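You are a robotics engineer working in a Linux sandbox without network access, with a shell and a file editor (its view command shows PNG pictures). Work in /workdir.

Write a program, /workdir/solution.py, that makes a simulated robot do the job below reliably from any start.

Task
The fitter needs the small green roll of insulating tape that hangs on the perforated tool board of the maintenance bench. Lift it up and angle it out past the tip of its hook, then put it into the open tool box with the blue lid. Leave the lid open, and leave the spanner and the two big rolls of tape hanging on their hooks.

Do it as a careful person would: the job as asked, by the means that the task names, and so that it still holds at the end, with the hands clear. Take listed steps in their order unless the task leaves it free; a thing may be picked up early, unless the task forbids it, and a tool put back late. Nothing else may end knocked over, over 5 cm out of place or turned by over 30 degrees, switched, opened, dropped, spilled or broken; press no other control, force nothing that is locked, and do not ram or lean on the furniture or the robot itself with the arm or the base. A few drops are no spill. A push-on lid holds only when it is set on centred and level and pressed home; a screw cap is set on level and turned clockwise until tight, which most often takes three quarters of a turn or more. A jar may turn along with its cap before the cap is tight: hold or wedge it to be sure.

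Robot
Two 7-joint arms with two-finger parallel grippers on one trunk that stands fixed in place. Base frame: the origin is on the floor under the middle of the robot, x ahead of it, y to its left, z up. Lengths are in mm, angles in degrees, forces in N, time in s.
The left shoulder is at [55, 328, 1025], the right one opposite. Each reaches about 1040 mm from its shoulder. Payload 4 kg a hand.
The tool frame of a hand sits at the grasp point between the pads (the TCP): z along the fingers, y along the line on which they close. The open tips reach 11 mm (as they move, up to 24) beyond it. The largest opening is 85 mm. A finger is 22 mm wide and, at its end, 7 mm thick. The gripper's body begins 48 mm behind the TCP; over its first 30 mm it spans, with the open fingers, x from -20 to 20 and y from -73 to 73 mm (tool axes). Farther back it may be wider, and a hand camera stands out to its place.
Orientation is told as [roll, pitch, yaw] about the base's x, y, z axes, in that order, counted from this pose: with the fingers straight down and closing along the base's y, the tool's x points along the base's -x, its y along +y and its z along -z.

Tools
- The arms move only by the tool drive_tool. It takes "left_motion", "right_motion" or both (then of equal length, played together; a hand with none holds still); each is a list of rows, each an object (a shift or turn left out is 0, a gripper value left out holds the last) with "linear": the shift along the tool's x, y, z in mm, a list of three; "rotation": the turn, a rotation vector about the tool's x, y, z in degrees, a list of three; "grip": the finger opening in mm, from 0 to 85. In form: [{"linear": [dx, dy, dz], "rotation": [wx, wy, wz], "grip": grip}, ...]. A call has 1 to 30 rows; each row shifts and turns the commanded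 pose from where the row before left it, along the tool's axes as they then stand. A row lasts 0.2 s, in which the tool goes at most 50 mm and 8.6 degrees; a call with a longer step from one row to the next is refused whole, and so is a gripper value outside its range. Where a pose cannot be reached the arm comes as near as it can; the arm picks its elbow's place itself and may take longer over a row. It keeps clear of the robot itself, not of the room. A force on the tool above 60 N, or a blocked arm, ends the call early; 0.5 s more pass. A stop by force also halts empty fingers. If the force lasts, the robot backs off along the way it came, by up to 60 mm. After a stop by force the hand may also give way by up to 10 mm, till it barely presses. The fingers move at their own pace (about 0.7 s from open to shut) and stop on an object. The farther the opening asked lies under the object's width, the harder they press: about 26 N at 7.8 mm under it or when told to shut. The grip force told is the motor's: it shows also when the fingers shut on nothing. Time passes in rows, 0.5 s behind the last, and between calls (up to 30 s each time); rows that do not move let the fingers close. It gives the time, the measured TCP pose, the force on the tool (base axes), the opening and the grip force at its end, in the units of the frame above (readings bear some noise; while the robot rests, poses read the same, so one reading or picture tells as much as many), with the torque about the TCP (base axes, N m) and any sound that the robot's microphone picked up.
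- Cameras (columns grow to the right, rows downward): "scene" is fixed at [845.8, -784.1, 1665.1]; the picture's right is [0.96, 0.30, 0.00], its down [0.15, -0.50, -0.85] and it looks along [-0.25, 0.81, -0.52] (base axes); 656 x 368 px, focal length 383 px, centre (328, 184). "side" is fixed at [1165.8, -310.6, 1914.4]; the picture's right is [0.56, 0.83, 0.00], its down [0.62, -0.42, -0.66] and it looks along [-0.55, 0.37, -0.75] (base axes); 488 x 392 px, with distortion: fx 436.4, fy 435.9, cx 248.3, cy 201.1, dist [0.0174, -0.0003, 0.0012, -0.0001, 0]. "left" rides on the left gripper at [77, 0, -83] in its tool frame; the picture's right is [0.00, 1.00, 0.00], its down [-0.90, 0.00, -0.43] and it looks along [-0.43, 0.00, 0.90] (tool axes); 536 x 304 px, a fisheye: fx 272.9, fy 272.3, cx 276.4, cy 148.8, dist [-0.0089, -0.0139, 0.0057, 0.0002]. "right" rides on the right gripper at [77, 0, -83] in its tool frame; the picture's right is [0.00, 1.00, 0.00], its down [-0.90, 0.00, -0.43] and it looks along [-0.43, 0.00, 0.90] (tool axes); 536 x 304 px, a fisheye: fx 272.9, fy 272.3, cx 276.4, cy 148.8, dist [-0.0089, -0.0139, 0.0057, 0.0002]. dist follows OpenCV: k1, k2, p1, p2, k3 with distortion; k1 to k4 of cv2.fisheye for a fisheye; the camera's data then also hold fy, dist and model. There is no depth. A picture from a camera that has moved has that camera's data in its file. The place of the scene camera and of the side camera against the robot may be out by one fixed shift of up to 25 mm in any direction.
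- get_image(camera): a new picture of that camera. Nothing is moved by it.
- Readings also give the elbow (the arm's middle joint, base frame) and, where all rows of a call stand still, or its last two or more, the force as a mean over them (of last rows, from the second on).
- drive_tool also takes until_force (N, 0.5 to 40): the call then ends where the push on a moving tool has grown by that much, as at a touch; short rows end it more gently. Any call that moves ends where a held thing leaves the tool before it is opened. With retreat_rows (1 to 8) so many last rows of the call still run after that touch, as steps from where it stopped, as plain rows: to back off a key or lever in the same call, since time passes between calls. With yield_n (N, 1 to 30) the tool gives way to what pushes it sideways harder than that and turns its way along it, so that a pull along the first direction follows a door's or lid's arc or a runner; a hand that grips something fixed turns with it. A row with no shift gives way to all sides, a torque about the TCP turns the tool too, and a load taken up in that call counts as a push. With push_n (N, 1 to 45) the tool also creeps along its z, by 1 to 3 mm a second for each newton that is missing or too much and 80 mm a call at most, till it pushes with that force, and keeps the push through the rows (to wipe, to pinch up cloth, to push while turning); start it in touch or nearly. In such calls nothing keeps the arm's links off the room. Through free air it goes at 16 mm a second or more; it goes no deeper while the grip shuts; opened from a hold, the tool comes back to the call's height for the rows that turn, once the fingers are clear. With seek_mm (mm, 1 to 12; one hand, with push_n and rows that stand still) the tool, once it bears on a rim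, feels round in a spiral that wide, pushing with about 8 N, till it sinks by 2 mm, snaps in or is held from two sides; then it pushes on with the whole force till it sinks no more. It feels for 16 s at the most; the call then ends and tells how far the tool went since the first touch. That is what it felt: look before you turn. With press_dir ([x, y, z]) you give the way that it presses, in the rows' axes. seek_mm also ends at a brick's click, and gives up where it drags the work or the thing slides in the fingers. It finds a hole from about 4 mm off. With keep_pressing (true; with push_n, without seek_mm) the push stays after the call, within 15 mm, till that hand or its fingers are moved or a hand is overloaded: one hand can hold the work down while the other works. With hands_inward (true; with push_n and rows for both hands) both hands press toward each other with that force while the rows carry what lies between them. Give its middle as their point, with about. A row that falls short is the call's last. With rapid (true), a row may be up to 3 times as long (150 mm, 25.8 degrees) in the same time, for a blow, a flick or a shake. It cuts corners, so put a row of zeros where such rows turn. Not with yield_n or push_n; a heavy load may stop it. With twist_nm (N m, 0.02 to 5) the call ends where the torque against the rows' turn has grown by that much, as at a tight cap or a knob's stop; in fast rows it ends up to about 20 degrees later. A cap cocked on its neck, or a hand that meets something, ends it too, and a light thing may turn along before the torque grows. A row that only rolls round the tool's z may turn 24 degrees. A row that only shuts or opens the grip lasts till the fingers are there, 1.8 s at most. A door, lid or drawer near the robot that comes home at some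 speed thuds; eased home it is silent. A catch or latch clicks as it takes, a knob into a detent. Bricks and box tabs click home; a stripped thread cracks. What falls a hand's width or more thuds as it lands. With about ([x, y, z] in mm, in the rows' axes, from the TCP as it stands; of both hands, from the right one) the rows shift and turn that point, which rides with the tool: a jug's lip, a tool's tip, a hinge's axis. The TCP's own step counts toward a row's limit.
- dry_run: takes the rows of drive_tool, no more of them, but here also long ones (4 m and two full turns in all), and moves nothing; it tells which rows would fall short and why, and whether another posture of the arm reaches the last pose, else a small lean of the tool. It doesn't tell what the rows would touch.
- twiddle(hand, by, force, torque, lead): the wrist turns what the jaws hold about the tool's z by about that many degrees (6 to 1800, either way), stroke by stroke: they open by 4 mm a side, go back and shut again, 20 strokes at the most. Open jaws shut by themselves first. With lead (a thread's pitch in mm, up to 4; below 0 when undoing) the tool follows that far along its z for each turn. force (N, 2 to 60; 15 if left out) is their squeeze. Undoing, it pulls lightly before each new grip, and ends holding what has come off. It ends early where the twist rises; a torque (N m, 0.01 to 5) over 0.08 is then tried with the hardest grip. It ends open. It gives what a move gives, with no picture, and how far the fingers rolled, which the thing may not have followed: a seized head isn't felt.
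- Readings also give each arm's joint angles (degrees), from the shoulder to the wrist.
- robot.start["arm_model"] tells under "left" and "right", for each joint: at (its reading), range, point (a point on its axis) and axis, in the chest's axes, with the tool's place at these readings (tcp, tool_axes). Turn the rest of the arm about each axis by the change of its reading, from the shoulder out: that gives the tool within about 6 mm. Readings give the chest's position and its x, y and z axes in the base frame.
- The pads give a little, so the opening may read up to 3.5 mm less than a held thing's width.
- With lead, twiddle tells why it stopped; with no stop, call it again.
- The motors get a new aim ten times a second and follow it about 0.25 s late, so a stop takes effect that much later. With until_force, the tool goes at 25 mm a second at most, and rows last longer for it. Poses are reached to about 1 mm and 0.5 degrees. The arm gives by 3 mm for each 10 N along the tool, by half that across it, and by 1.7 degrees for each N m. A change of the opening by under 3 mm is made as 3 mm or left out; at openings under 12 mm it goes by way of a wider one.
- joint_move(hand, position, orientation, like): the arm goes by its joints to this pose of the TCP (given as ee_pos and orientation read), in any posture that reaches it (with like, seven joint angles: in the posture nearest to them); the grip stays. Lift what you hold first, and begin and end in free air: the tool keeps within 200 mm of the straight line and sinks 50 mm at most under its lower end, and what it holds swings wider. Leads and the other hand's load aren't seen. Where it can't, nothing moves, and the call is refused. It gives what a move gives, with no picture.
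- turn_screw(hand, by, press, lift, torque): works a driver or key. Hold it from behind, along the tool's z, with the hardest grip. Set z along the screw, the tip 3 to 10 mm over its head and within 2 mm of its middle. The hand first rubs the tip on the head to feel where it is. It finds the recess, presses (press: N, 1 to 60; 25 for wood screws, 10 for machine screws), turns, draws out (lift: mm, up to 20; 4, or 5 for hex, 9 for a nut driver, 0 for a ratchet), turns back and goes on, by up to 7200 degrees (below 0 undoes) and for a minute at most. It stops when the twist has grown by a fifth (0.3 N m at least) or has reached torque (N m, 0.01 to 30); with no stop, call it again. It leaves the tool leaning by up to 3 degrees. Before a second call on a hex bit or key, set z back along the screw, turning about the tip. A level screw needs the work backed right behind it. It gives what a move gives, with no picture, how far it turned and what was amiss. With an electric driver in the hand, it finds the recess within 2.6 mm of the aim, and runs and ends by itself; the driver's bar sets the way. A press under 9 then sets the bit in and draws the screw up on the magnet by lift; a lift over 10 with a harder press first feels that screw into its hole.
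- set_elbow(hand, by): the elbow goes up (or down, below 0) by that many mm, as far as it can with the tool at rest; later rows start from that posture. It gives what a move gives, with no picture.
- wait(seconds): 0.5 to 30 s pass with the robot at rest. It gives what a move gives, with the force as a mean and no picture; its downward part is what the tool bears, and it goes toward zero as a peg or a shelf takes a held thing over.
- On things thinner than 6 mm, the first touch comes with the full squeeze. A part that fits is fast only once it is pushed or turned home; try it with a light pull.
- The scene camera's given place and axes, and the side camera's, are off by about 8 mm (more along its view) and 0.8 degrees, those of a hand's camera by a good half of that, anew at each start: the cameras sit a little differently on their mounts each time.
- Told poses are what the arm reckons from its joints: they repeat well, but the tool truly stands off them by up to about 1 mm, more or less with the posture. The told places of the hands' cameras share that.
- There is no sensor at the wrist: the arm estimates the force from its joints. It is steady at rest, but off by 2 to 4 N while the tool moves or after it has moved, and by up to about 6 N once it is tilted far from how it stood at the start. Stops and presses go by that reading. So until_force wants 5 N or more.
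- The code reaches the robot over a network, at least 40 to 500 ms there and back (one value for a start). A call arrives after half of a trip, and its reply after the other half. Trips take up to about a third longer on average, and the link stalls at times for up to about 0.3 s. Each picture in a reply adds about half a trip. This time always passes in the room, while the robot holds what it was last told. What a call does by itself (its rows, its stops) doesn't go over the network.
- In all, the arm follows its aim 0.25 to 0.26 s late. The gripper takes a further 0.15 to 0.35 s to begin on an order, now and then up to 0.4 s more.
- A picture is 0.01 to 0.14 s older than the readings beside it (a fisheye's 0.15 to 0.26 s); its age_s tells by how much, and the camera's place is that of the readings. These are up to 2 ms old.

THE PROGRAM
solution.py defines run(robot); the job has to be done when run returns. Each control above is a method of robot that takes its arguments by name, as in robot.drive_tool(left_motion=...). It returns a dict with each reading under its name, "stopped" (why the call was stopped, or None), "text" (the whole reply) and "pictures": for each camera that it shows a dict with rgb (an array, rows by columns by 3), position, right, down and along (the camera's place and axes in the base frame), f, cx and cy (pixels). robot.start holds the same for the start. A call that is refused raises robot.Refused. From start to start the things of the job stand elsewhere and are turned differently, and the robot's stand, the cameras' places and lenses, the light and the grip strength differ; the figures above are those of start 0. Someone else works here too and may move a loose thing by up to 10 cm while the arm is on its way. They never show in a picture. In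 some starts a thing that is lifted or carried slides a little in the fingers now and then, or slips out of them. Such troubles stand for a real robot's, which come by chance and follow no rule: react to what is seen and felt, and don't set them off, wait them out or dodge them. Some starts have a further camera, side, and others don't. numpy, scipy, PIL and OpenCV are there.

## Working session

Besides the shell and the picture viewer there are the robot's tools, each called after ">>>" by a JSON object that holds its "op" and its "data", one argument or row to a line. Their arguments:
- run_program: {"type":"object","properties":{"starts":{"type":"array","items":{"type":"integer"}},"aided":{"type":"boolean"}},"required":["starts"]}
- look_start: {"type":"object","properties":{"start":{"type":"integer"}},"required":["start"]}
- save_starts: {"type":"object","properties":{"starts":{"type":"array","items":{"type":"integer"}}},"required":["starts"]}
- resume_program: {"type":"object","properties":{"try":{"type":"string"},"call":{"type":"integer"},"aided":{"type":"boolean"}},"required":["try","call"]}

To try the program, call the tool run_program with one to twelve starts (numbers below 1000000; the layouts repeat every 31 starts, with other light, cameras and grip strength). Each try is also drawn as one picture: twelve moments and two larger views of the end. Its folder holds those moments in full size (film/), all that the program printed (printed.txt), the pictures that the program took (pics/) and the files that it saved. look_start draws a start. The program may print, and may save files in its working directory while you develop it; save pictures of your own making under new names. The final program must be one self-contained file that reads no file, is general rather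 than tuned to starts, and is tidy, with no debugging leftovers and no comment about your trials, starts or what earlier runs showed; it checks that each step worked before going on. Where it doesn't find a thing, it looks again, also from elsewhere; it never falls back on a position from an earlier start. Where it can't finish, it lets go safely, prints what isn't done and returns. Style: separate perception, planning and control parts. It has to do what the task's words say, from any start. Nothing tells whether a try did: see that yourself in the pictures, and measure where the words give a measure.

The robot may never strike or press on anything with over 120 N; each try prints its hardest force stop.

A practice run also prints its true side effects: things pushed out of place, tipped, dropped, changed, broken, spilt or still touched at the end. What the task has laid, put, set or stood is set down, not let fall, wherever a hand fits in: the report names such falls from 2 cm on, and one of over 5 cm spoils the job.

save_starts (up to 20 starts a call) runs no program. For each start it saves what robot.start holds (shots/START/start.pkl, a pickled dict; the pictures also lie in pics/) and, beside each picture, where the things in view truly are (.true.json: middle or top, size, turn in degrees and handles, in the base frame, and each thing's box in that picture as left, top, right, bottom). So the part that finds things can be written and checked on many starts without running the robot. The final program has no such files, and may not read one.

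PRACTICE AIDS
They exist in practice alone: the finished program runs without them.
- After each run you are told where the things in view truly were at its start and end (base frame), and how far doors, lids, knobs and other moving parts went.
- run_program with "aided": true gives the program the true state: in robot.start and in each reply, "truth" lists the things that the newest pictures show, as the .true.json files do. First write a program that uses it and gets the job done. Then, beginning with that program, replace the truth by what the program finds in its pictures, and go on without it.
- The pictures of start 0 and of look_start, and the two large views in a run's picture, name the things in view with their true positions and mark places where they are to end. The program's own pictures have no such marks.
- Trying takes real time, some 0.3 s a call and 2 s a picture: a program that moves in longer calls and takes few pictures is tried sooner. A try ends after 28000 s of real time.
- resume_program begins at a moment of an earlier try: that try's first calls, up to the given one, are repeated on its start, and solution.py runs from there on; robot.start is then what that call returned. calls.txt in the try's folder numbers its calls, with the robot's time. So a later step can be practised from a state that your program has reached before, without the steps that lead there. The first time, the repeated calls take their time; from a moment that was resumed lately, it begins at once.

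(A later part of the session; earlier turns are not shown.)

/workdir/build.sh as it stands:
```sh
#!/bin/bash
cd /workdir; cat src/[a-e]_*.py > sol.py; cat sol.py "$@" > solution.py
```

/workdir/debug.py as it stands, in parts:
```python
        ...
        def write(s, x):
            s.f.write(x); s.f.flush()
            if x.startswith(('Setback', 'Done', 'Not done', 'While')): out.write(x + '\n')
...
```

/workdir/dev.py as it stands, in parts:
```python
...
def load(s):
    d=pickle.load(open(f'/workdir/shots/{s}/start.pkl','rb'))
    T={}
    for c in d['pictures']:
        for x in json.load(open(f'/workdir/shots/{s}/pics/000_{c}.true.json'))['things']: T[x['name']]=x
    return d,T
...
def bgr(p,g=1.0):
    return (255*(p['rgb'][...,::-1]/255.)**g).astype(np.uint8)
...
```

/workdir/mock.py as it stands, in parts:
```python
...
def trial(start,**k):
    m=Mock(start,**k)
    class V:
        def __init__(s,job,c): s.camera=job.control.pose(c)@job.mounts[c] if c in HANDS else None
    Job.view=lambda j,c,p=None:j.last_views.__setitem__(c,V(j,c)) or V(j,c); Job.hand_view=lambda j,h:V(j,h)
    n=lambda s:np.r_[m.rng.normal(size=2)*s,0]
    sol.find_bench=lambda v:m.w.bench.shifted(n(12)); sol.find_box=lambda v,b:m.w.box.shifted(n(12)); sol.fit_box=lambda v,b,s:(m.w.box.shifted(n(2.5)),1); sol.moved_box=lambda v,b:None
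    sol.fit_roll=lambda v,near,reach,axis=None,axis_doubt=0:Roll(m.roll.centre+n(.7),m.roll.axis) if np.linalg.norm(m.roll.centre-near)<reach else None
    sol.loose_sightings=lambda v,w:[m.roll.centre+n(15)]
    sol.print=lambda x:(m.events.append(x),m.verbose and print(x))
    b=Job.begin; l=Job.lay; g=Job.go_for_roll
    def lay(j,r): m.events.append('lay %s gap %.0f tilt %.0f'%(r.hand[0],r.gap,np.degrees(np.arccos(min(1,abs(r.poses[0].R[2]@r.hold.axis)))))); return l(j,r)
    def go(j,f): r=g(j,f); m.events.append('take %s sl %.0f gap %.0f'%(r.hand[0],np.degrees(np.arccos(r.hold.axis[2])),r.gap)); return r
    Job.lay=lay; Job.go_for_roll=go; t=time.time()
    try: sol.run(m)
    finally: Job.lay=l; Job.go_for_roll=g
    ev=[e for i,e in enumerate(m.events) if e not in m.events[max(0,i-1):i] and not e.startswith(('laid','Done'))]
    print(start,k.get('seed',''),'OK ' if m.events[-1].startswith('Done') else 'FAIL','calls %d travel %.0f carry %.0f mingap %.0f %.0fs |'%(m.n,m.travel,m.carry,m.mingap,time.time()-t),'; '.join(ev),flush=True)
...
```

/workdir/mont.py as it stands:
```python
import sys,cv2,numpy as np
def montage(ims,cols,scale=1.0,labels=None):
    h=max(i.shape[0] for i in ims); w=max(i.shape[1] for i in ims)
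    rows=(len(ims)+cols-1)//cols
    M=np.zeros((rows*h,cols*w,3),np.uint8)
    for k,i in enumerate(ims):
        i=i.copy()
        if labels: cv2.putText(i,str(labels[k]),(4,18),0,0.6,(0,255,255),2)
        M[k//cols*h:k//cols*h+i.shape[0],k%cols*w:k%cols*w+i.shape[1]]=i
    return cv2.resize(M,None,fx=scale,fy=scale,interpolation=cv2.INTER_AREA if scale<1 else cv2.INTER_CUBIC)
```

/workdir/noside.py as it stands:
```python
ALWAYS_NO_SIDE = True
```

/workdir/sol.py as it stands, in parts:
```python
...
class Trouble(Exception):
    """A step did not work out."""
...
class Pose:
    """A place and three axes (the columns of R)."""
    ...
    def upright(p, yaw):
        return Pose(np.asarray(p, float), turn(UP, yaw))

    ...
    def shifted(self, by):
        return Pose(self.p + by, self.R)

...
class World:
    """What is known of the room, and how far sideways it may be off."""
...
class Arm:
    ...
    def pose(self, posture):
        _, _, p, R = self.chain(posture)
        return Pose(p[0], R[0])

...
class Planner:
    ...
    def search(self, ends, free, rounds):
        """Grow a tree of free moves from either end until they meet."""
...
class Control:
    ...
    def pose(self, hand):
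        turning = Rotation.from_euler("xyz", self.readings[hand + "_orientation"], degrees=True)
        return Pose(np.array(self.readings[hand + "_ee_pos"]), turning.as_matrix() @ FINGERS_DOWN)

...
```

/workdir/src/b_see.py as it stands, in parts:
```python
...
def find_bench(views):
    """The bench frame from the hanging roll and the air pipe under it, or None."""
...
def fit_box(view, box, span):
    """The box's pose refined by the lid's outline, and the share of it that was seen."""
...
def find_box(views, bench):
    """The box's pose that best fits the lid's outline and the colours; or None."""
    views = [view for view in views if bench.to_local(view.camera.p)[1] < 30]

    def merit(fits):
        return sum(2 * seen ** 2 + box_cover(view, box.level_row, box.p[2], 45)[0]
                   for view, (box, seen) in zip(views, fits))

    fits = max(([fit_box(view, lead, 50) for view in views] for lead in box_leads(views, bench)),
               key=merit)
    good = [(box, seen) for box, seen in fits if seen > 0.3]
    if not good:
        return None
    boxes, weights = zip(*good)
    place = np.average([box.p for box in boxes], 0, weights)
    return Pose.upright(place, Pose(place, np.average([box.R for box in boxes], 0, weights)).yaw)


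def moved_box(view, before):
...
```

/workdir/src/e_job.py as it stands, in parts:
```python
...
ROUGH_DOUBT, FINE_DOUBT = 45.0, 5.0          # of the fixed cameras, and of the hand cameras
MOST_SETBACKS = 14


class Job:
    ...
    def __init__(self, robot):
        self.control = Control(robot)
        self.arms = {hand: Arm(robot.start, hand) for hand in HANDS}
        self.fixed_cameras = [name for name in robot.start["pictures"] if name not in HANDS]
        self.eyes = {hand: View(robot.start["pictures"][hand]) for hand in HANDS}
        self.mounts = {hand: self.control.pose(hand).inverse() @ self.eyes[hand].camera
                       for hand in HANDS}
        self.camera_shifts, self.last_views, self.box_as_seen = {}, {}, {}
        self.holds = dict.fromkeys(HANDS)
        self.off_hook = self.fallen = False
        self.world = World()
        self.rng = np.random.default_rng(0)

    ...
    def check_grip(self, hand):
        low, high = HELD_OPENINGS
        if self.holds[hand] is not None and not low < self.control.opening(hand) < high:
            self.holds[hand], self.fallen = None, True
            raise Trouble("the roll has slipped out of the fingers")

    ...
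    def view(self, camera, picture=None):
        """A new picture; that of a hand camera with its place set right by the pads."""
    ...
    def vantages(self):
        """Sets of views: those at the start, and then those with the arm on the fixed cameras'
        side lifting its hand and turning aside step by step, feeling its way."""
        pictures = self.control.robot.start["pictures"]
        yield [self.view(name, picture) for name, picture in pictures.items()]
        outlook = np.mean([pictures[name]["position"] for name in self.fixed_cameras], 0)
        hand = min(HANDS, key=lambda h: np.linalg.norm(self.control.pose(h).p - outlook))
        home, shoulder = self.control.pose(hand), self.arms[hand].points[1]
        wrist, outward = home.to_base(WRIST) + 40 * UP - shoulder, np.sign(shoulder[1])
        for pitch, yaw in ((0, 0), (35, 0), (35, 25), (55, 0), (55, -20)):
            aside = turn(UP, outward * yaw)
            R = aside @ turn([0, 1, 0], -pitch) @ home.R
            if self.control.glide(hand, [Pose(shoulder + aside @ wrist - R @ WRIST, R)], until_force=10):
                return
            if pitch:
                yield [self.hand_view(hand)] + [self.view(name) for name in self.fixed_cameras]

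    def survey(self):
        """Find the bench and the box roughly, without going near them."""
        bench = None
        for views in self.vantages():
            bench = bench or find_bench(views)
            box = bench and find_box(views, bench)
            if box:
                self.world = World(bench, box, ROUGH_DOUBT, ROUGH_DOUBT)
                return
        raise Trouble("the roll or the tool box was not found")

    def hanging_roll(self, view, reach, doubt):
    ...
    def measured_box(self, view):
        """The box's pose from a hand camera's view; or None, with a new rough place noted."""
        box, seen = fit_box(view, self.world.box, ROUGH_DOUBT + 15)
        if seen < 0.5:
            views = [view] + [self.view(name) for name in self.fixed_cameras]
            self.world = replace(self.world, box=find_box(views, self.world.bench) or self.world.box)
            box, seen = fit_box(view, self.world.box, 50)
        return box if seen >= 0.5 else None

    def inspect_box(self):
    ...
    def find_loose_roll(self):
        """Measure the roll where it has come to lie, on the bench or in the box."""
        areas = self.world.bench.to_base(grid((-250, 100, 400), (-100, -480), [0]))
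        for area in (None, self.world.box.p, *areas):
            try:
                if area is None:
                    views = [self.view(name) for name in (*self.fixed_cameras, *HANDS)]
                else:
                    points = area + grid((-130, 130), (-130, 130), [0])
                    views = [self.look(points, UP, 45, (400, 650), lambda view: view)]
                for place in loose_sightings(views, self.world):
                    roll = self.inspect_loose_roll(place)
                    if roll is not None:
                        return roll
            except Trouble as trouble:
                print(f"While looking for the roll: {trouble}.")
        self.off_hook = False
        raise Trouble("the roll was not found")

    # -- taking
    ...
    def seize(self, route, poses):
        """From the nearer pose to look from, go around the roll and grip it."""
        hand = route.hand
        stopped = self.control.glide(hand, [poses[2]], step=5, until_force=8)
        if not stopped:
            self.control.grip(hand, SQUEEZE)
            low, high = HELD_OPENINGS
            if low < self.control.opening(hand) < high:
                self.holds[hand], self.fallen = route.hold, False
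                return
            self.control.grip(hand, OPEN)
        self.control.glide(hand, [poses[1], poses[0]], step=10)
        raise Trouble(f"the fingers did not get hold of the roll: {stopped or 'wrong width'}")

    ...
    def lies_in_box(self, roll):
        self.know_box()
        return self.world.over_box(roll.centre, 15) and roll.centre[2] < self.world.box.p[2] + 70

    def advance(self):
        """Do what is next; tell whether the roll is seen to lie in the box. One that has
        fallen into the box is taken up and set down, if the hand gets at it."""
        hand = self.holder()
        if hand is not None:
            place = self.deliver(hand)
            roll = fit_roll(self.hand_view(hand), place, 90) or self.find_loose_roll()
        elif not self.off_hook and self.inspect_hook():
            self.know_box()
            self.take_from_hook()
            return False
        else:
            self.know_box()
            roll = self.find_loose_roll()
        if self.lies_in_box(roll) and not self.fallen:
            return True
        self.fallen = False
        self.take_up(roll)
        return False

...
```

```bash
cd /workdir && python3 - <<'EOF'
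from dev import *
d,T=load(21)
print({k:v for k,v in d.items() if k not in('pictures','text','arm_model','truth')}); print(T['insulating tape'],T['tool box'])
cv2.imwrite('view/a.png',montage([bgr(p) for p in d['pictures'].values()],2,1.2,list(d['pictures'])))
EOF
grep -E "^(21|52|83) " s0.txt s1.txt
```

```text
{'stopped': None, 'clock': 0.0, 'left_ee_pos': [485.0, 226.5, 1129.3], 'left_orientation': [0.0, 0.0, 0.0], 'left_wrist_force': [0.0, 0.0, 0.0], 'left_wrist_torque': [0.0, 0.0, 0.0], 'left_opening': 85.3, 'left_gripper_force': 0.1, 'left_joint angles': [6.5, 17.6, -10.3, 70.5, 3.1, 92.3, 163.7], 'left_elbow': [185.8, 321.0, 1426.0], 'right_ee_pos': [373.5, -334.9, 1129.1], 'right_orientation': [0.0, 0.0, 0.1], 'right_wrist_force': [0.0, 0.0, 0.0], 'right_wrist_torque': [0.0, 0.0, 0.0], 'right_opening': 85.3, 'right_gripper_force': 0.1, 'right_joint angles': [-109.7, -22.1, -76.3, 89.9, -21.5, 95.2, -147.5], 'right_elbow': [106.1, -172.1, 1412.0], 'chest position': [0.1, 0.0, 1024.8], 'chest axes': [[1.0, 0.0, 0.0], [0.0, 1.0, 0.0], [0.0, 0.0, 1.0]]}
{'name': 'insulating tape', 'centre': [782.0, 270.0, 1220.0], 'size': [62.0, 62.0, 19.0], 'yaw': 170.0, 'tilt': 93, 'foot_top_z': [1181.0, 1258.0], 'box': [379, 61, 410, 92]} {'name': 'tool box', 'centre': [678.0, -130.0, 881.0], 'size': [400.0, 208.0, 123.0], 'yaw': 86.0, 'tilt': 0, 'foot_top_z': [820.0, 943.0], 'box': [217, 214, 371, 404]}
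s0.txt:21 err 12 [0.85 0.32 0.43] 
s1.txt:52 err 12 [0.76 0.38 0.43] 
s1.txt:83 err 19 [0.93 0.26 0.43] 
```

View /workdir/view/a.png

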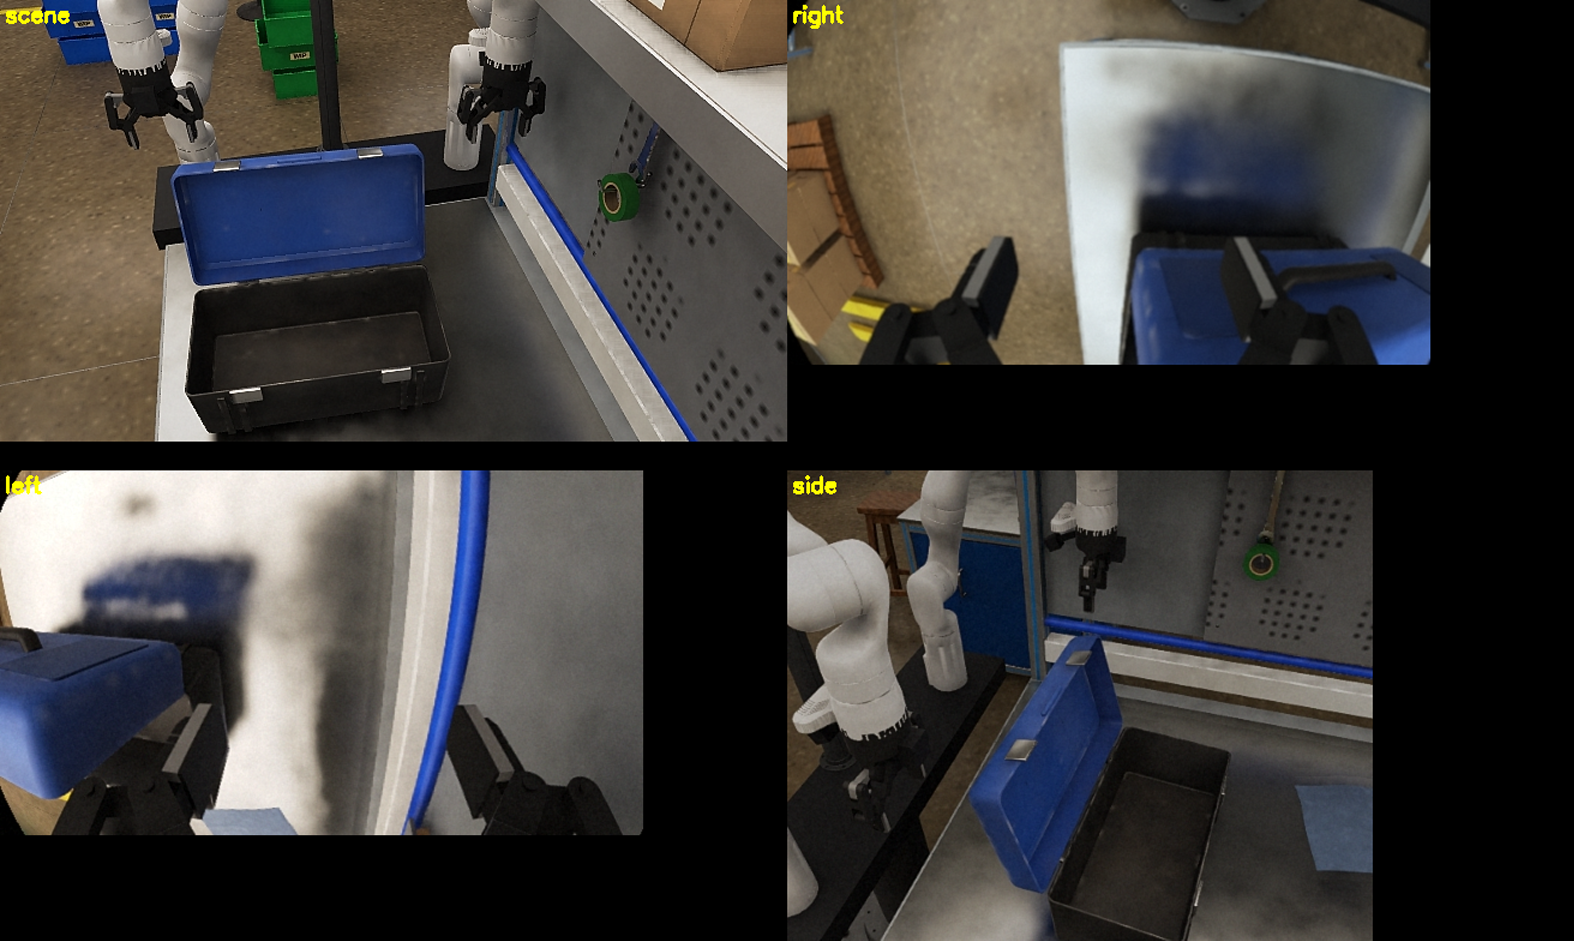

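```bash
cd /workdir && cp -r src old/src_v3 && python3 - <<'EOF'
import re
def sub(f,a,b):
    s=open(f).read(); assert s.count(a)==1,(f,a,s.count(a)); open(f,'w').write(s.replace(a,b))
B='src/b_see.py'; E='src/e_job.py'
sub(B,'''    """The box's pose that best fits the lid's outline and the colours; or None."""''',
'''    """The box's pose that best fits the lid's outline and the colours (or None), and the
    largest share of that outline that one view shows."""''')
sub(B,'''    if not good:
        return None
    boxes, weights = zip(*good)
    place = np.average([box.p for box in boxes], 0, weights)
    return Pose.upright(place, Pose(place, np.average([box.R for box in boxes], 0, weights)).yaw)
''','''    if not good:
        return None, 0.0
    boxes, weights = zip(*good)
    mean = Pose(np.average([box.p for box in boxes], 0, weights),
                np.average([box.R for box in boxes], 0, weights))
    return Pose.upright(mean.p, mean.yaw), max(weights)
''')
sub(E,'''np.linalg.norm(self.control.pose(h).p - outlook))''','''np.linalg.norm(self.arms[h].points[1] - outlook))''')
sub(E,'''        bench = None
        for views in self.vantages():
            bench = bench or find_bench(views)
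            box = bench and find_box(views, bench)
            if box:
                self.world = World(bench, box, ROUGH_DOUBT, ROUGH_DOUBT)
                return
        raise Trouble("the roll or the tool box was not found")
''','''        bench, box, seen = None, None, 0.0
        for views in self.vantages():
            bench = bench or find_bench(views)
            if bench is not None:
                box, seen = max((box, seen), find_box(views, bench), key=lambda find: find[1])
            if seen >= WELL_SEEN:
                break
        if box is None:
            raise Trouble("the roll or the tool box was not found")
        self.world = World(bench, box, ROUGH_DOUBT, ROUGH_DOUBT)
''')
sub(E,'''        if seen < 0.5:
            views = [view] + [self.view(name) for name in self.fixed_cameras]
            self.world = replace(self.world, box=find_box(views, self.world.bench) or self.world.box)
            box, seen = fit_box(view, self.world.box, 50)
        return box if seen >= 0.5 else None
''','''        if seen < WELL_SEEN:
            views = [view] + [self.view(name) for name in self.fixed_cameras]
            box, _ = find_box(views, self.world.bench)
            self.world = replace(self.world, box=box or self.world.box)
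            box, seen = fit_box(view, self.world.box, 50)
        return box if seen >= WELL_SEEN else None
''')
sub(E,'''MOST_SETBACKS = 14
''','''WELL_SEEN = 0.5                              # share of the lid's outline
MOST_SETBACKS, RETAKES = 14, 3
''')
sub(E,'''        self.off_hook = self.fallen = False
''','''        self.off_hook = False
        self.retakes = 0   # tries left at taking up a roll that has fallen into the box
''')
sub(E,"self.holds[hand], self.fallen = None, True","self.holds[hand], self.retakes = None, RETAKES")
sub(E,"self.holds[hand], self.fallen = route.hold, False","self.holds[hand], self.retakes = route.hold, 0")
sub(E,'''        if self.lies_in_box(roll) and not self.fallen:
            return True
        self.fallen = False
''','''        if self.lies_in_box(roll) and not self.retakes:
            return True
        self.retakes = max(0, self.retakes - 1)
''')
sub('mock.py',"sol.find_box=lambda v,b:m.w.box.shifted(n(12))","sol.find_box=lambda v,b:(m.w.box.shifted(n(12)),1)")
EOF
./build.sh debug.py && (OMP_NUM_THREADS=1 python3 mock.py 'slips=1,seed=3' 21 23 25 | cut -c1-400 & OMP_NUM_THREADS=1 python3 mock.py 'slips=1,seed=3' 26 27 28 | cut -c1-400; wait)
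```

```text
26 3 OK  calls 32 travel 403 carry 1033 mingap 4 7s | take r sl 45 gap 55; slip to bench [ -29. -533.] box [78.  3.] flat; Setback: the roll has slipped out of the fingers.; take r sl 24 gap 9; lay r gap 19 tilt 16
27 3 OK  calls 35 travel 368 carry 876 mingap 17 13s | take r sl 40 gap 58; slip to bench [ -39. -389.] box [-29.   0.] flat; Setback: the roll has slipped out of the fingers.; take r sl 24 gap 12; lay r gap 18 tilt 0
28 3 OK  calls 37 travel 356 carry 864 mingap -1 14s | take l sl 40 gap 51; slip to bench [ -93. -458.] box [-30.  47.] flat; Setback: the roll has slipped out of the fingers.; take l sl 35 gap 6; lay l gap 15 tilt 0
21 3 OK  calls 40 travel 571 carry 915 mingap 10 13s | take r sl 40 gap 37; slip to bench [ 23. -68.] box [ 340. -104.] flat; Setback: the roll has slipped out of the fingers.; take l sl 24 gap 17; lay l gap 6 tilt 20
23 3 OK  calls 44 travel 590 carry 959 mingap 10 15s | take r sl 45 gap 55; slip to bench [-131. -433.] box [-112.  -38.] flat; Setback: the roll has slipped out of the fingers.; take r sl 24 gap 9; lay r gap 19 tilt 0
25 3 OK  calls 38 travel 442 carry 1090 mingap 20 16s | take r sl 45 gap 42; slip to bench [ -67. -181.] box [-133. -264.] flat; Setback: the roll has slipped out of the fingers.; take r sl 24 gap 41; lay r gap 17 tilt 0
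```

```bash
cd /workdir && ./build.sh debug.py noside.py
```

```text
(no output)
```

>>> {"op": "run_program", "data": {
  "starts": [17,57,92,21,23,25,27,28,29],
  "aided": true
}}

```text
start 17: the program ran to its end; ended at 144 s after 63 calls; force stops 0; side effects: none; picture: runs/016_start17/film.png
truly, at the start (base frame, mm): insulating tape middle [682.0, 420.0, 1220.0], turned 170.0 degrees; tool box middle [322.0, -13.0, 881.0], turned 77.0 degrees; spanner middle [681.0, 440.0, 1330.0], turned -104.0 degrees; tool box lid middle [152.0, 25.0, 1037.0], turned to 105.0 degrees (shut 0.0, open 105.0)
truly, at the end (base frame, mm): insulating tape middle [321.0, -8.0, 833.0], turned 35.0 degrees; tool box middle [322.0, -13.0, 882.0], turned 77.0 degrees; tool box lid middle [152.0, 25.0, 1037.0], turned to 105.0 degrees (shut 0.0, open 105.0); maintenance bench upper drawer middle [470.0, -38.0, 680.0], slid to 0.0 (shut 0.0, open 416.0)
truly, parts that move: tool box lid turns from 0 (shut) to 105 (open) degrees: 105 at the start, 105 to 105 on the way, 105 at the end; maintenance bench upper drawer slides from 0 (shut) to 416 (open) mm: 0 at the start, 0 to 0 on the way, 0 at the end; maintenance bench second drawer slides from 0 (shut) to 416 (open) mm: -0 at the start, -0 to -0 on the way, -0 at the end
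Done: the roll lies in the tool box.

start 57: the program ran to its end; ended at 91 s after 47 calls; force stops 0; side effects: none; picture: runs/016_start57/film.png
truly, at the start (base frame, mm): insulating tape middle [832.0, 270.0, 1220.0], turned 170.0 degrees; tool box middle [877.0, -240.0, 881.0], turned -165.0 degrees; spanner middle [831.0, 290.0, 1330.0], turned -104.0 degrees
truly, at the end (base frame, mm): insulating tape middle [884.0, -254.0, 833.0], turned 83.0 degrees; tool box middle [877.0, -240.0, 882.0], turned -165.0 degrees; tool box lid middle [922.0, -409.0, 1037.0], turned to 105.0 degrees (shut 0.0, open 105.0); spanner middle [831.0, 290.0, 1330.0], turned -104.0 degrees; spanner middle [1246.0, -250.0, 824.0], turned 15.0 degrees; workshop cloth middle [1101.0, 53.0, 820.0], its own corners [[1025.0, -69.0, 821.0], [1218.0, -27.0, 821.0], [1176.0, 168.0, 821.0], [983.0, 126.0, 821.0]], 100% lying open; maintenance bench upper drawer middle [620.0, -188.0, 680.0], slid to 0.0 (shut 0.0, open 416.0)
truly, parts that move: tool box lid turns from 0 (shut) to 105 (open) degrees: 105 at the start, 105 to 105 on the way, 105 at the end; maintenance bench upper drawer slides from 0 (shut) to 416 (open) mm: 0 at the start, 0 to 0 on the way, 0 at the end; maintenance bench second drawer slides from 0 (shut) to 416 (open) mm: -0 at the start, -0 to -0 on the way, -0 at the end
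Done: the roll lies in the tool box.

start 92: the program ran to its end; ended at 85 s after 43 calls; force stops 0; side effects: none; picture: runs/016_start92/film.png
truly, at the start (base frame, mm): insulating tape middle [782.0, 220.0, 1220.0], turned 170.0 degrees; tool box middle [823.0, -311.0, 881.0], turned -164.0 degrees; spanner middle [781.0, 240.0, 1330.0], turned -104.0 degrees
truly, at the end (base frame, mm): insulating tape middle [793.0, -334.0, 833.0], turned 90.0 degrees; tool box middle [823.0, -311.0, 882.0], turned -164.0 degrees; tool box lid middle [871.0, -479.0, 1037.0], turned to 105.0 degrees (shut 0.0, open 105.0); maintenance bench upper drawer middle [570.0, -238.0, 680.0], slid to 0.0 (shut 0.0, open 416.0); spanner middle [781.0, 240.0, 1330.0], turned -104.0 degrees; spanner middle [1188.0, -300.0, 824.0], turned 15.0 degrees
truly, parts that move: tool box lid turns from 0 (shut) to 105 (open) degrees: 105 at the start, 105 to 105 on the way, 105 at the end; maintenance bench upper drawer slides from 0 (shut) to 416 (open) mm: 0 at the start, 0 to 0 on the way, 0 at the end; maintenance bench second drawer slides from 0 (shut) to 416 (open) mm: -0 at the start, -0 to -0 on the way, -0 at the end
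Done: the roll lies in the tool box.

start 21: the program ran to its end; ended at 124 s after 55 calls; force stops 0; side effects: none; picture: runs/016_start21/film.png
truly, at the start (base frame, mm): insulating tape middle [782.0, 270.0, 1220.0], turned 170.0 degrees; tool box middle [678.0, -130.0, 881.0], turned 86.0 degrees; tool box lid middle [504.0, -118.0, 1037.0], turned to 105.0 degrees (shut 0.0, open 105.0); spanner middle [781.0, 290.0, 1330.0], turned -104.0 degrees
truly, at the end (base frame, mm): insulating tape middle [681.0, -170.0, 833.0], turned -140.0 degrees; tool box middle [678.0, -130.0, 882.0], turned 86.0 degrees; tool box lid middle [504.0, -118.0, 1037.0], turned to 105.0 degrees (shut 0.0, open 105.0); spanner middle [1006.0, -250.0, 824.0], turned 15.0 degrees
truly, parts that move: tool box lid turns from 0 (shut) to 105 (open) degrees: 105 at the start, 105 to 105 on the way, 105 at the end
Done: the roll lies in the tool box.

start 23: the program ran to its end; ended at 83 s after 43 calls; force stops 0; side effects: none; picture: runs/016_start23/film.png
truly, at the start (base frame, mm): insulating tape middle [832.0, 320.0, 1220.0], turned 170.0 degrees; tool box middle [638.0, -213.0, 881.0], turned -141.0 degrees; tool box lid middle [747.0, -349.0, 1037.0], turned to 105.0 degrees (shut 0.0, open 105.0); spanner middle [831.0, 340.0, 1330.0], turned -104.0 degrees
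truly, at the end (base frame, mm): insulating tape middle [677.0, -206.0, 833.0], turned 105.0 degrees; tool box middle [638.0, -213.0, 882.0], turned -141.0 degrees; tool box lid middle [747.0, -349.0, 1037.0], turned to 105.0 degrees (shut 0.0, open 105.0); maintenance bench upper drawer middle [620.0, -138.0, 680.0], slid to 0.0 (shut 0.0, open 416.0)
truly, parts that move: tool box lid turns from 0 (shut) to 105 (open) degrees: 105 at the start, 105 to 105 on the way, 105 at the end; maintenance bench upper drawer slides from 0 (shut) to 416 (open) mm: 0 at the start, 0 to 0 on the way, 0 at the end; maintenance bench second drawer slides from 0 (shut) to 416 (open) mm: -0 at the start, -0 to -0 on the way, -0 at the end; maintenance bench third drawer slides from 0 (shut) to 416 (open) mm: 0 at the start, 0 to 0 on the way, 0 at the end
Done: the roll lies in the tool box.

start 25: the program ran to its end; ended at 93 s after 42 calls; force stops 0; side effects: none; picture: runs/016_start25/film.png
truly, at the start (base frame, mm): insulating tape middle [832.0, 170.0, 1220.0], turned 170.0 degrees; tool box middle [605.0, -259.0, 881.0], turned 174.0 degrees; tool box lid middle [588.0, -433.0, 1037.0], turned to 105.0 degrees (shut 0.0, open 105.0)
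truly, at the end (base frame, mm): insulating tape middle [707.0, -294.0, 833.0], turned 61.0 degrees; tool box middle [605.0, -259.0, 882.0], turned 174.0 degrees; tool box lid middle [588.0, -433.0, 1037.0], turned to 105.0 degrees (shut 0.0, open 105.0); maintenance bench upper drawer middle [620.0, -288.0, 680.0], slid to 0.0 (shut 0.0, open 416.0); spanner middle [1063.0, -350.0, 824.0], turned 15.0 degrees
truly, parts that move: tool box lid turns from 0 (shut) to 105 (open) degrees: 105 at the start, 105 to 105 on the way, 105 at the end; maintenance bench upper drawer slides from 0 (shut) to 416 (open) mm: 0 at the start, 0 to 0 on the way, 0 at the end; maintenance bench second drawer slides from 0 (shut) to 416 (open) mm: -0 at the start, -0 to -0 on the way, -0 at the end; maintenance bench third drawer slides from 0 (shut) to 416 (open) mm: 0 at the start, 0 to 0 on the way, 0 at the end
Done: the roll lies in the tool box.

start 27: the program ran to its end; ended at 129 s after 63 calls; force stops 0; side effects: none; picture: runs/016_start27/film.png
truly, at the start (base frame, mm): insulating tape middle [782.0, 220.0, 1220.0], turned 170.0 degrees; tool box middle [714.0, -170.0, 881.0], turned -178.0 degrees; tool box lid middle [719.0, -345.0, 1037.0], turned to 105.0 degrees (shut 0.0, open 105.0); spanner middle [781.0, 240.0, 1330.0], turned -104.0 degrees
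truly, at the end (base frame, mm): insulating tape middle [754.0, -168.0, 833.0], turned 46.0 degrees; tool box middle [714.0, -170.0, 882.0], turned -178.0 degrees; tool box lid middle [719.0, -345.0, 1037.0], turned to 105.0 degrees (shut 0.0, open 105.0); spanner middle [1046.0, -300.0, 824.0], turned 15.0 degrees; maintenance bench upper drawer middle [570.0, -238.0, 680.0], slid to 0.0 (shut 0.0, open 416.0); workshop cloth middle [1051.0, 3.0, 820.0], its own corners [[975.0, -119.0, 821.0], [1168.0, -77.0, 821.0], [1126.0, 118.0, 821.0], [933.0, 76.0, 821.0]], 100% lying open; spanner middle [781.0, 244.0, 1330.0], turned 148.0 degrees
truly, parts that move: tool box lid turns from 0 (shut) to 105 (open) degrees: 105 at the start, 105 to 105 on the way, 105 at the end; maintenance bench upper drawer slides from 0 (shut) to 416 (open) mm: 0 at the start, 0 to 0 on the way, 0 at the end
Setback: the roll has slipped out of the fingers.
Done: the roll lies in the tool box.

start 28: the program ran to its end; ended at 103 s after 49 calls; force stops 0; side effects: none; picture: runs/016_start28/film.png
truly, at the start (base frame, mm): insulating tape middle [732.0, 370.0, 1220.0], turned 170.0 degrees; tool box middle [630.0, -143.0, 881.0], turned -42.0 degrees; spanner middle [731.0, 390.0, 1330.0], turned -104.0 degrees
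truly, at the end (base frame, mm): insulating tape middle [623.0, -99.0, 833.0], turned 115.0 degrees; tool box middle [630.0, -143.0, 882.0], turned -42.0 degrees; tool box lid middle [747.0, -13.0, 1037.0], turned to 105.0 degrees (shut 0.0, open 105.0); maintenance bench upper drawer middle [520.0, -88.0, 680.0], slid to 0.0 (shut 0.0, open 416.0)
truly, parts that move: tool box lid turns from 0 (shut) to 105 (open) degrees: 105 at the start, 105 to 105 on the way, 105 at the end; maintenance bench upper drawer slides from 0 (shut) to 416 (open) mm: 0 at the start, 0 to 0 on the way, 0 at the end; maintenance bench second drawer slides from 0 (shut) to 416 (open) mm: -0 at the start, -0 to -0 on the way, -0 at the end
Done: the roll lies in the tool box.

start 29: the program ran to its end; ended at 94 s after 43 calls; force stops 0; side effects: none; picture: runs/016_start29/film.png
truly, at the start (base frame, mm): insulating tape middle [832.0, 170.0, 1220.0], turned 170.0 degrees; tool box middle [701.0, -144.0, 881.0], turned 121.0 degrees; tool box lid middle [551.0, -233.0, 1037.0], turned to 105.0 degrees (shut 0.0, open 105.0)
truly, at the end (base frame, mm): insulating tape middle [695.0, -102.0, 833.0], turned 30.0 degrees; tool box middle [701.0, -144.0, 882.0], turned 121.0 degrees; tool box lid middle [551.0, -233.0, 1037.0], turned to 105.0 degrees (shut 0.0, open 105.0); maintenance bench upper drawer middle [620.0, -288.0, 680.0], slid to 0.0 (shut 0.0, open 416.0); spanner middle [831.0, 190.0, 1330.0], turned -104.0 degrees
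truly, parts that move: tool box lid turns from 0 (shut) to 105 (open) degrees: 105 at the start, 105 to 105 on the way, 105 at the end; maintenance bench upper drawer slides from 0 (shut) to 416 (open) mm: 0 at the start, 0 to 0 on the way, 0 at the end; maintenance bench second drawer slides from 0 (shut) to 416 (open) mm: -0 at the start, -0 to -0 on the way, -0 at the end
Done: the roll lies in the tool box.
```

```bash
cd /workdir && sed -n 1,200p runs/016_start27/full.txt | cut -c1-200 | tail -60; python3 - <<'EOF'
import pickle
L=pickle.load(open('/workdir/runs/016_start27/log.pkl','rb'))
for i,e in enumerate(L): print(i,e['cam'],e['read']['clock'],e['truth'].get('insulating tape',{}).get('centre'),{k:v for k,v in e['truth'].get('spanner',{}).items() if k in('centre','yaw','tilt')})
EOF
grep -h "survey" runs/016_start*/full.txt
```

```text
NO SIDE
survey [ 715.2 -168.9  820. ] -178.7
   4.0 joint r [ 387.4 -470.3 1179.7] q [-122.  -16.  -67.   86.  -26.   90. -139.] F [ 0.4 -0.6 -1.9] o 85.3  dq 0.9 gap 74  
   5.0 joint r [ 398.6 -502.5 1205.5] q [-122.  -15.  -66.   83.  -26.   87. -140.] F [ 0.1  1.1 -0.8] o 85.3  dq 1.4 gap 84  
   8.7 joint r [ 627.9 -152.  1345.3] q [-130.  -24.  -96.   59.  -66.   83.  -82.] F [ 0.9 -2.2 -2.5] o 85.3  dq 0.6 gap 85  
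   12.8 joint r [ 650.5   35.8 1272. ] q [-127.  -22. -126.   88.  -98.   49.  -19.] F [ 3.4 -0.4  0.6] o 85.3  dq 7.2 gap 61  
hanging_roll err [ 1.6 -1.   0.6] yaw 0.5 shifts {'right': array([  2.6,  -1.8, -10.7])}
   16.0 joint r [ 684.3  -55.1 1264.4] q [-130.  -23. -119.   87.  -93.   53.  -27.] F [ 1.2 -0.4 -1.7] o 85.3  dq 0.8 gap 74  
   19.6 joint r [ 602.7 -288.  1304.6] q [-126.  -17.  -99.   65.  -36.   75.  -68.] F [ 0.6 -1.  -2.5] o 85.3  dq 4.0 gap 77  
   20.9 joint r [ 574.5 -332.  1268.4] q [-127.  -19.  -97.   65.  -27.   80.  -77.] F [ 1.1  0.2 -1.7] o 85.3  dq 4.0 gap 57  
inspect_box box err [-3.2  1.6] -0.6
   28.6 joint r [ 591.4 -284.7 1264.3] q [-127.  -19. -100.   66.  -34.   78.  -68.] F [ 1.4 -0.6 -2.9] o 85.3  dq 1.9 gap 70  
   31.9 joint r [ 648.8   -4.5 1221. ] q [-134.  -30. -118.   76.  -83.   72.  -19.] F [ 1.2  0.2 -2.8] o 85.3  dq 2.8 gap 100  
   35.0 joint r [ 713.7   83.7 1219.7] q [-140.  -39. -138.   85. -129.   65.   26.] F [ 1.5  0.2 -3.1] o 85.3  dq 5.8 gap 118  
box_has_moved False
hanging_roll err [ 0.2 -1.2  0.4] yaw 0.5 shifts {'right': array([  2.3,  -1.9, -11. ])}
   38.7 drive r [ 745.9  144.6 1221.3] q [-138.  -45. -139.   73. -131.   57.   22.] F [ 0.4 -0.5 -1.4] o 85.3  gap 87  
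hanging_roll err [-0.5 -2.2  0.1] yaw 0.5 shifts {'right': array([  2.8,  -2. , -11. ])}
seize right gap 60 merit 129 slant 35 z [5.7 8.2 0. ] qend [-144.  -38. -138.   59.  -94.   55.   -1.]
   43.7 drive r [ 779.1  204.3 1220.3] q [-138.  -52. -139.   58. -131.   49.   14.] F [ 1.5  1.3 -2.3] o 85.3  gap 27  
   45.5 drive r [ 778.9  204.5 1220.3] q [-138.  -52. -139.   58. -131.   49.   15.] F [ 1.3  1.5 -2.2] o 60.1  gap 27  
   49.7 drive r [ 778.7  168.1 1252.6] q [-140.  -49. -129.   45.  -98.   52.  -12.] F [-0.3  1.4 -0.6] o 48.4  gap 36 stopped in row 18 (right hand): the held thing left the tool; the commanded pose 
   51.5 drive r [ 778.8  167.9 1252.5] q [-140.  -49. -129.   45.  -98.   52.  -12.] F [-0.4  1.3 -0.7] o 85.3  gap 36  
   54.8 drive r [ 711.4   82.2 1220.2] q [-139.  -39. -137.   86. -130.   65.   27.] F [ 1.1 -0.7 -0.8] o 85.3  gap 119  
Setback: the roll has slipped out of the fingers.
   56.9 joint r [ 630.8   -2.3 1209.1] q [-133.  -30. -129.  111. -134.   74.   35.] F [ 1.1 -0.3  0. ] o 85.3  dq 5.0 gap 84  
hanging_roll err [4.1 3.5 1.9] yaw 80.5 shifts {'right': array([  2.8,  -1.9, -11.1])}
box_has_moved False
   69.9 joint r [ 716.6   98.7 1207.2] q [   2.   42.  -30.   87. -129.   41.   76.] F [ 1.8  1.  -3.1] o 85.3  dq 137.5 gap 102  
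   72.5 joint r [ 709.6 -127.5 1441.8] q [ -31.   26.  -50.   88. -132.   42.   67.] F [ 0.5 -0.3 -3.8] o 85.3  dq 1.2 gap 125  
   74.8 joint r [ 618.1 -216.  1574.2] q [ -64.   11.  -70.   90. -134.   43.   60.] F [2.2 1.1 0.1] o 85.3  dq 1.1 gap 153  
   77.1 joint r [ 611.7 -202.4 1570.5] q [ -97.   -5.  -88.   92. -137.   45.   52.] F [ 0.7 -2.3 -2.1] o 85.3  dq 2.4 gap 121  
   79.3 joint r [ 719.7 -245.4 1434.7] q [-129.  -22. -105.   94. -140.   48.   43.] F [ 0.5 -1.6 -0.3] o 85.3  dq 5.3 gap 74  
   81.5 joint r [ 717.    99.5 1207. ] q [-134.  -47. -129.   86. -143.   73.   36.] F [ 2.2 -0.5 -1.7] o 85.3  dq 3.3 gap 114  
box_has_moved False
hanging_roll err [ 0.2 -1.4  0.4] yaw 80.5 shifts {'right': array([  2.5,  -1.7, -10.7])}
   85.2 drive r [ 745.2  155.6 1211.8] q [-134.  -51. -130.   75. -145.   64.   32.] F [ 1.9 -2.3 -2.2] o 85.3  gap 87  
hanging_roll err [-0.3 -2.  -0.3] yaw 80.5 shifts {'right': array([  2.7,  -1.8, -11. ])}
seize right gap 60 merit 130 slant 35 z [5.6 8.2 1. ] qend [-139.  -43. -126.   62. -112.   60.   15.]
   90.3 drive r [ 779.9  215.9 1219.9] q [-135.  -57. -131.   58. -144.   54.   25.] F [ 1.1 -0.8 -2.2] o 85.3  gap 27  
   92.1 drive r [ 779.7  216.  1219.9] q [-135.  -57. -131.   58. -144.   54.   25.] F [ 1.6 -0.9 -2.3] o 61.1  gap 27  
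   97.6 drive r [ 780.1  154.4 1264.9] q [-139.  -50. -122.   50. -114.   57.    5.] F [ 1.7 -2.1 -4.6] o 61.1  gap 61  
   99.6 drive r [ 750.1  102.5 1259.7] q [-137.  -44. -122.   64. -114.   62.   15.] F [ 2.7 -0.3 -2. ] o 61.1  gap 111  
box_has_moved False
inspect_hold c [-6.2  0.3 12.9] ax [-5.7  0.3  8.2] true [-6.3 -0.4 13.9]
   105.6 joint r [ 770.9 -117.6 1052.5] q [-139.  -54. -105.   56.  -69.   72.  -14.] F [ 0.9 -1.6 -1.3] o 61.1  dq 0.9 gap 69  
   107.0 joint r [ 751.6 -173.5 1025.8] q [-139.  -57. -101.   54.  -59.   76.  -21.] F [ 0.  -0.5 -1.8] o 61.1  dq 1.0 gap 58  
box_has_moved False
lay right gap 21 merit 26 slant 35 z [ 4.2 -0.5 -9.1] qend [-136.  -66. -109.   71.  -68.   58.  -11.]
inspect_hold c [-6.1 -0.1 12.4] ax [-5.8  0.1  8.1] true [-6.2 -0.4 13.8]
   115.9 drive r [ 751.7 -173.7  865.7] q [-136.  -66. -107.   70.  -69.   59.  -12.] F [-0.1 -0.2 -2.4] o 61.1  gap 1  
   119.1 drive r [ 751.7 -173.6  856.3] q [-136.  -67. -107.   70.  -70.   58.  -11.] F [-0.2 -1.5  0.7] o 61.1  gap -9 stopped in row 13 (right hand): the force on the tool changed by as much as was 
   120.8 drive r [ 751.7 -173.6  856.3] q [-136.  -67. -107.   71.  -70.   58.  -11.] F [-0.9 -1.1 -0.7] o 75.9  gap -9  
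   122.4 drive r [ 751.8 -174.3  880.8] q [-136.  -65. -106.   70.  -68.   60.  -12.] F [-1.  -0.9 -1.8] o 75.9  gap 22  
   125.1 drive r [ 752.9 -173.2 1026.9] q [-139.  -57. -100.   54.  -60.   77.  -21.] F [ 1.1 -0.9 -2.1] o 75.9  gap 56  
   126.7 drive r [ 753. -173. 1027.] q [-139.  -57. -100.   54.  -60.   77.  -21.] F [ 0.7 -0.4 -0.9] o 85.3  gap 56  
lay true [754.0, -168.0, 833.0] tilt 180
box_has_moved False
Done: the roll lies in the tool box.
0 right 13.9 [782.0, 220.0, 1220.0] {'centre': [781.0, 240.0, 1330.0], 'yaw': -104.0, 'tilt': 92}
1 right 22.1 [782.0, 220.0, 1220.0] {'centre': [781.0, 240.0, 1330.0], 'yaw': -104.0, 'tilt': 92}
2 scene 22.1 [782.0, 220.0, 1220.0] {'centre': [781.0, 240.0, 1330.0], 'yaw': -104.0, 'tilt': 92}
3 scene 35.0 [782.0, 220.0, 1220.0] {'centre': [781.0, 240.0, 1330.0], 'yaw': -104.0, 'tilt': 92}
4 right 36.5 [782.0, 220.0, 1220.0] {'centre': [781.0, 240.0, 1330.0], 'yaw': -104.0, 'tilt': 92}
5 right 39.9 [782.0, 220.0, 1220.0] {'centre': [781.0, 240.0, 1330.0], 'yaw': -104.0, 'tilt': 92}
6 right 58.1 [782.0, 231.0, 1219.0] {'centre': [781.0, 244.0, 1330.0], 'yaw': 153.0, 'tilt': 90}
7 scene 58.1 [782.0, 231.0, 1219.0] {'centre': [781.0, 244.0, 1330.0], 'yaw': 153.0, 'tilt': 90}
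8 scene 81.5 [782.0, 231.0, 1219.0] {'centre': [781.0, 244.0, 1330.0], 'yaw': 153.0, 'tilt': 90}
9 right 83.0 [782.0, 231.0, 1219.0] {'centre': [781.0, 244.0, 1330.0], 'yaw': 153.0, 'tilt': 90}
10 right 86.3 [782.0, 231.0, 1219.0] {'centre': [781.0, 244.0, 1330.0], 'yaw': 153.0, 'tilt': 90}
11 scene 99.6 [753.0, 117.0, 1255.0] {'centre': [781.0, 244.0, 1330.0], 'yaw': 148.0, 'tilt': 90}
12 right 101.1 [753.0, 117.0, 1255.0] {'centre': [781.0, 244.0, 1330.0], 'yaw': 148.0, 'tilt': 90}
13 scene 107.0 [753.0, -170.0, 1012.0] {'centre': [781.0, 244.0, 1330.0], 'yaw': 148.0, 'tilt': 90}
14 right 108.5 [753.0, -170.0, 1012.0] {'centre': [781.0, 244.0, 1330.0], 'yaw': 148.0, 'tilt': 90}
15 right 127.8 [754.0, -168.0, 833.0] {'centre': [781.0, 244.0, 1330.0], 'yaw': 148.0, 'tilt': 90}
16 scene 127.8 [754.0, -168.0, 833.0] {'centre': [781.0, 244.0, 1330.0], 'yaw': 148.0, 'tilt': 90}
survey box err [155.8 -16.8] 1.9
survey [ 687.4 -123.2  820. ] 86.2
survey [ 639.4 -201.   820. ] -141.5
survey [ 607.7 -261.1  820. ] 174.2
survey [ 715.2 -168.9  820. ] -178.7
survey [ 617.9 -133.5  820. ] -41.6
survey [ 682.7 -130.   820. ] 121.8
survey box err [ 4.6 -0.2] -0.3
survey box err [-1.5 -3.4] -0.4
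```

View /workdir/runs/016_start27/film.png

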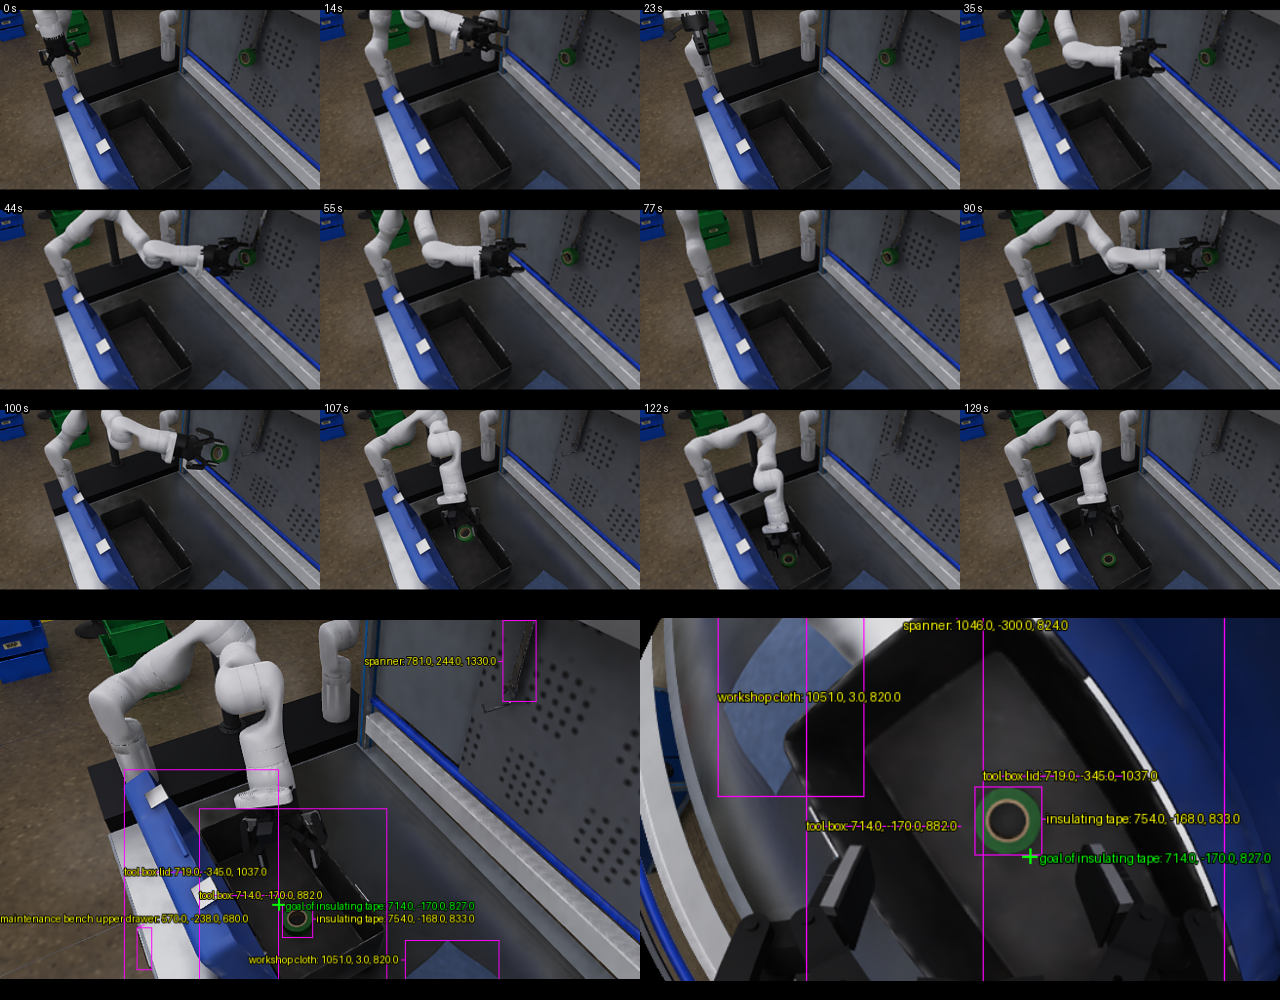

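```bash
cd /workdir && python3 - <<'EOF'
import glob,re
import numpy as np
n=0;D=[]
for f in sorted(glob.glob('runs/0*_start*/full.txt')):
    if f[5:8]<'008': continue
    L=open(f).read().split('\n'); last={}
    for i,l in enumerate(L):
        m=re.match(r'\s+([\d.]+) (joint|drive) (\w) ',l)
        if not m: continue
        d=re.search(r'dq ([\d.]+)',l)
        if d:
            n+=1; D.append(float(d[1]))
            if float(d[1])>15: print(f,'\n  prev',last.get(m[3],'')[:120],'\n  this',l[:170])
        last[m[3]]=l
    for l in L:
        if 'REFUSED' in l: print(f,l)
print(n,np.percentile(D,[50,90,99]))
EOF
sed -n 24,34p runs/016_start27/calls.txt
```

```text
runs/008_start1/full.txt 
  prev    61.1 drive l [ 785.5  151.8 1266.8] q [43. 44. 16. 45. 64. 70. -8.] F [ 3.1  0.7 -2.2] o 59.9  gap 99   
  this    65.7 joint l [ 776.3   63.7 1200.1] q [ 45.  45.  12.  46.  57.  66. -15.] F [ 1.1 -2.9  1.7] o 48.5  dq 25.1 gap 126 stopped (left hand): the held thing left the tool
runs/009_start22/full.txt    REFUSED joint_move was refused: it found no way there; nothing moved
runs/010_start38/full.txt 
  prev    42.1 joint r [ 521.9   35.5 1273.6] q [-127.  -22. -118.  101. -107.   86.   42.] F [0.7 2.4 1.8] o 85.2  dq 4.3 gap  
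  this    48.3 joint r [ 714.7   84.9 1207.4] q [ -11.   49.  -53.   87. -128.   31.   89.] F [1.6 3.7 0.2] o 85.2  dq 120.8 gap 82  
runs/010_start46/full.txt    REFUSED joint_move was refused: it found no way there; nothing moved
runs/016_start23/full.txt    REFUSED joint_move was refused: it found no way there; nothing moved
runs/016_start27/full.txt 
  prev    56.9 joint r [ 630.8   -2.3 1209.1] q [-133.  -30. -129.  111. -134.   74.   35.] F [ 1.1 -0.3  0. ] o 85.3  dq 5.0 g 
  this    69.9 joint r [ 716.6   98.7 1207.2] q [   2.   42.  -30.   87. -129.   41.   76.] F [ 1.8  1.  -3.1] o 85.3  dq 137.5 gap 102  
runs/016_start57/full.txt    REFUSED joint_move was refused: it found no way there; nothing moved
592 [ 1.4    5.3   10.218]
24 49.7 s drive_tool
25 51.5 s drive_tool
26 54.8 s drive_tool
27 56.9 s joint_move
28 58.1 s wait
29 58.2 s get_image
30 58.7 s get_image
31 69.9 s joint_move
32 72.5 s joint_move
33 74.8 s joint_move
34 77.1 s joint_move
```

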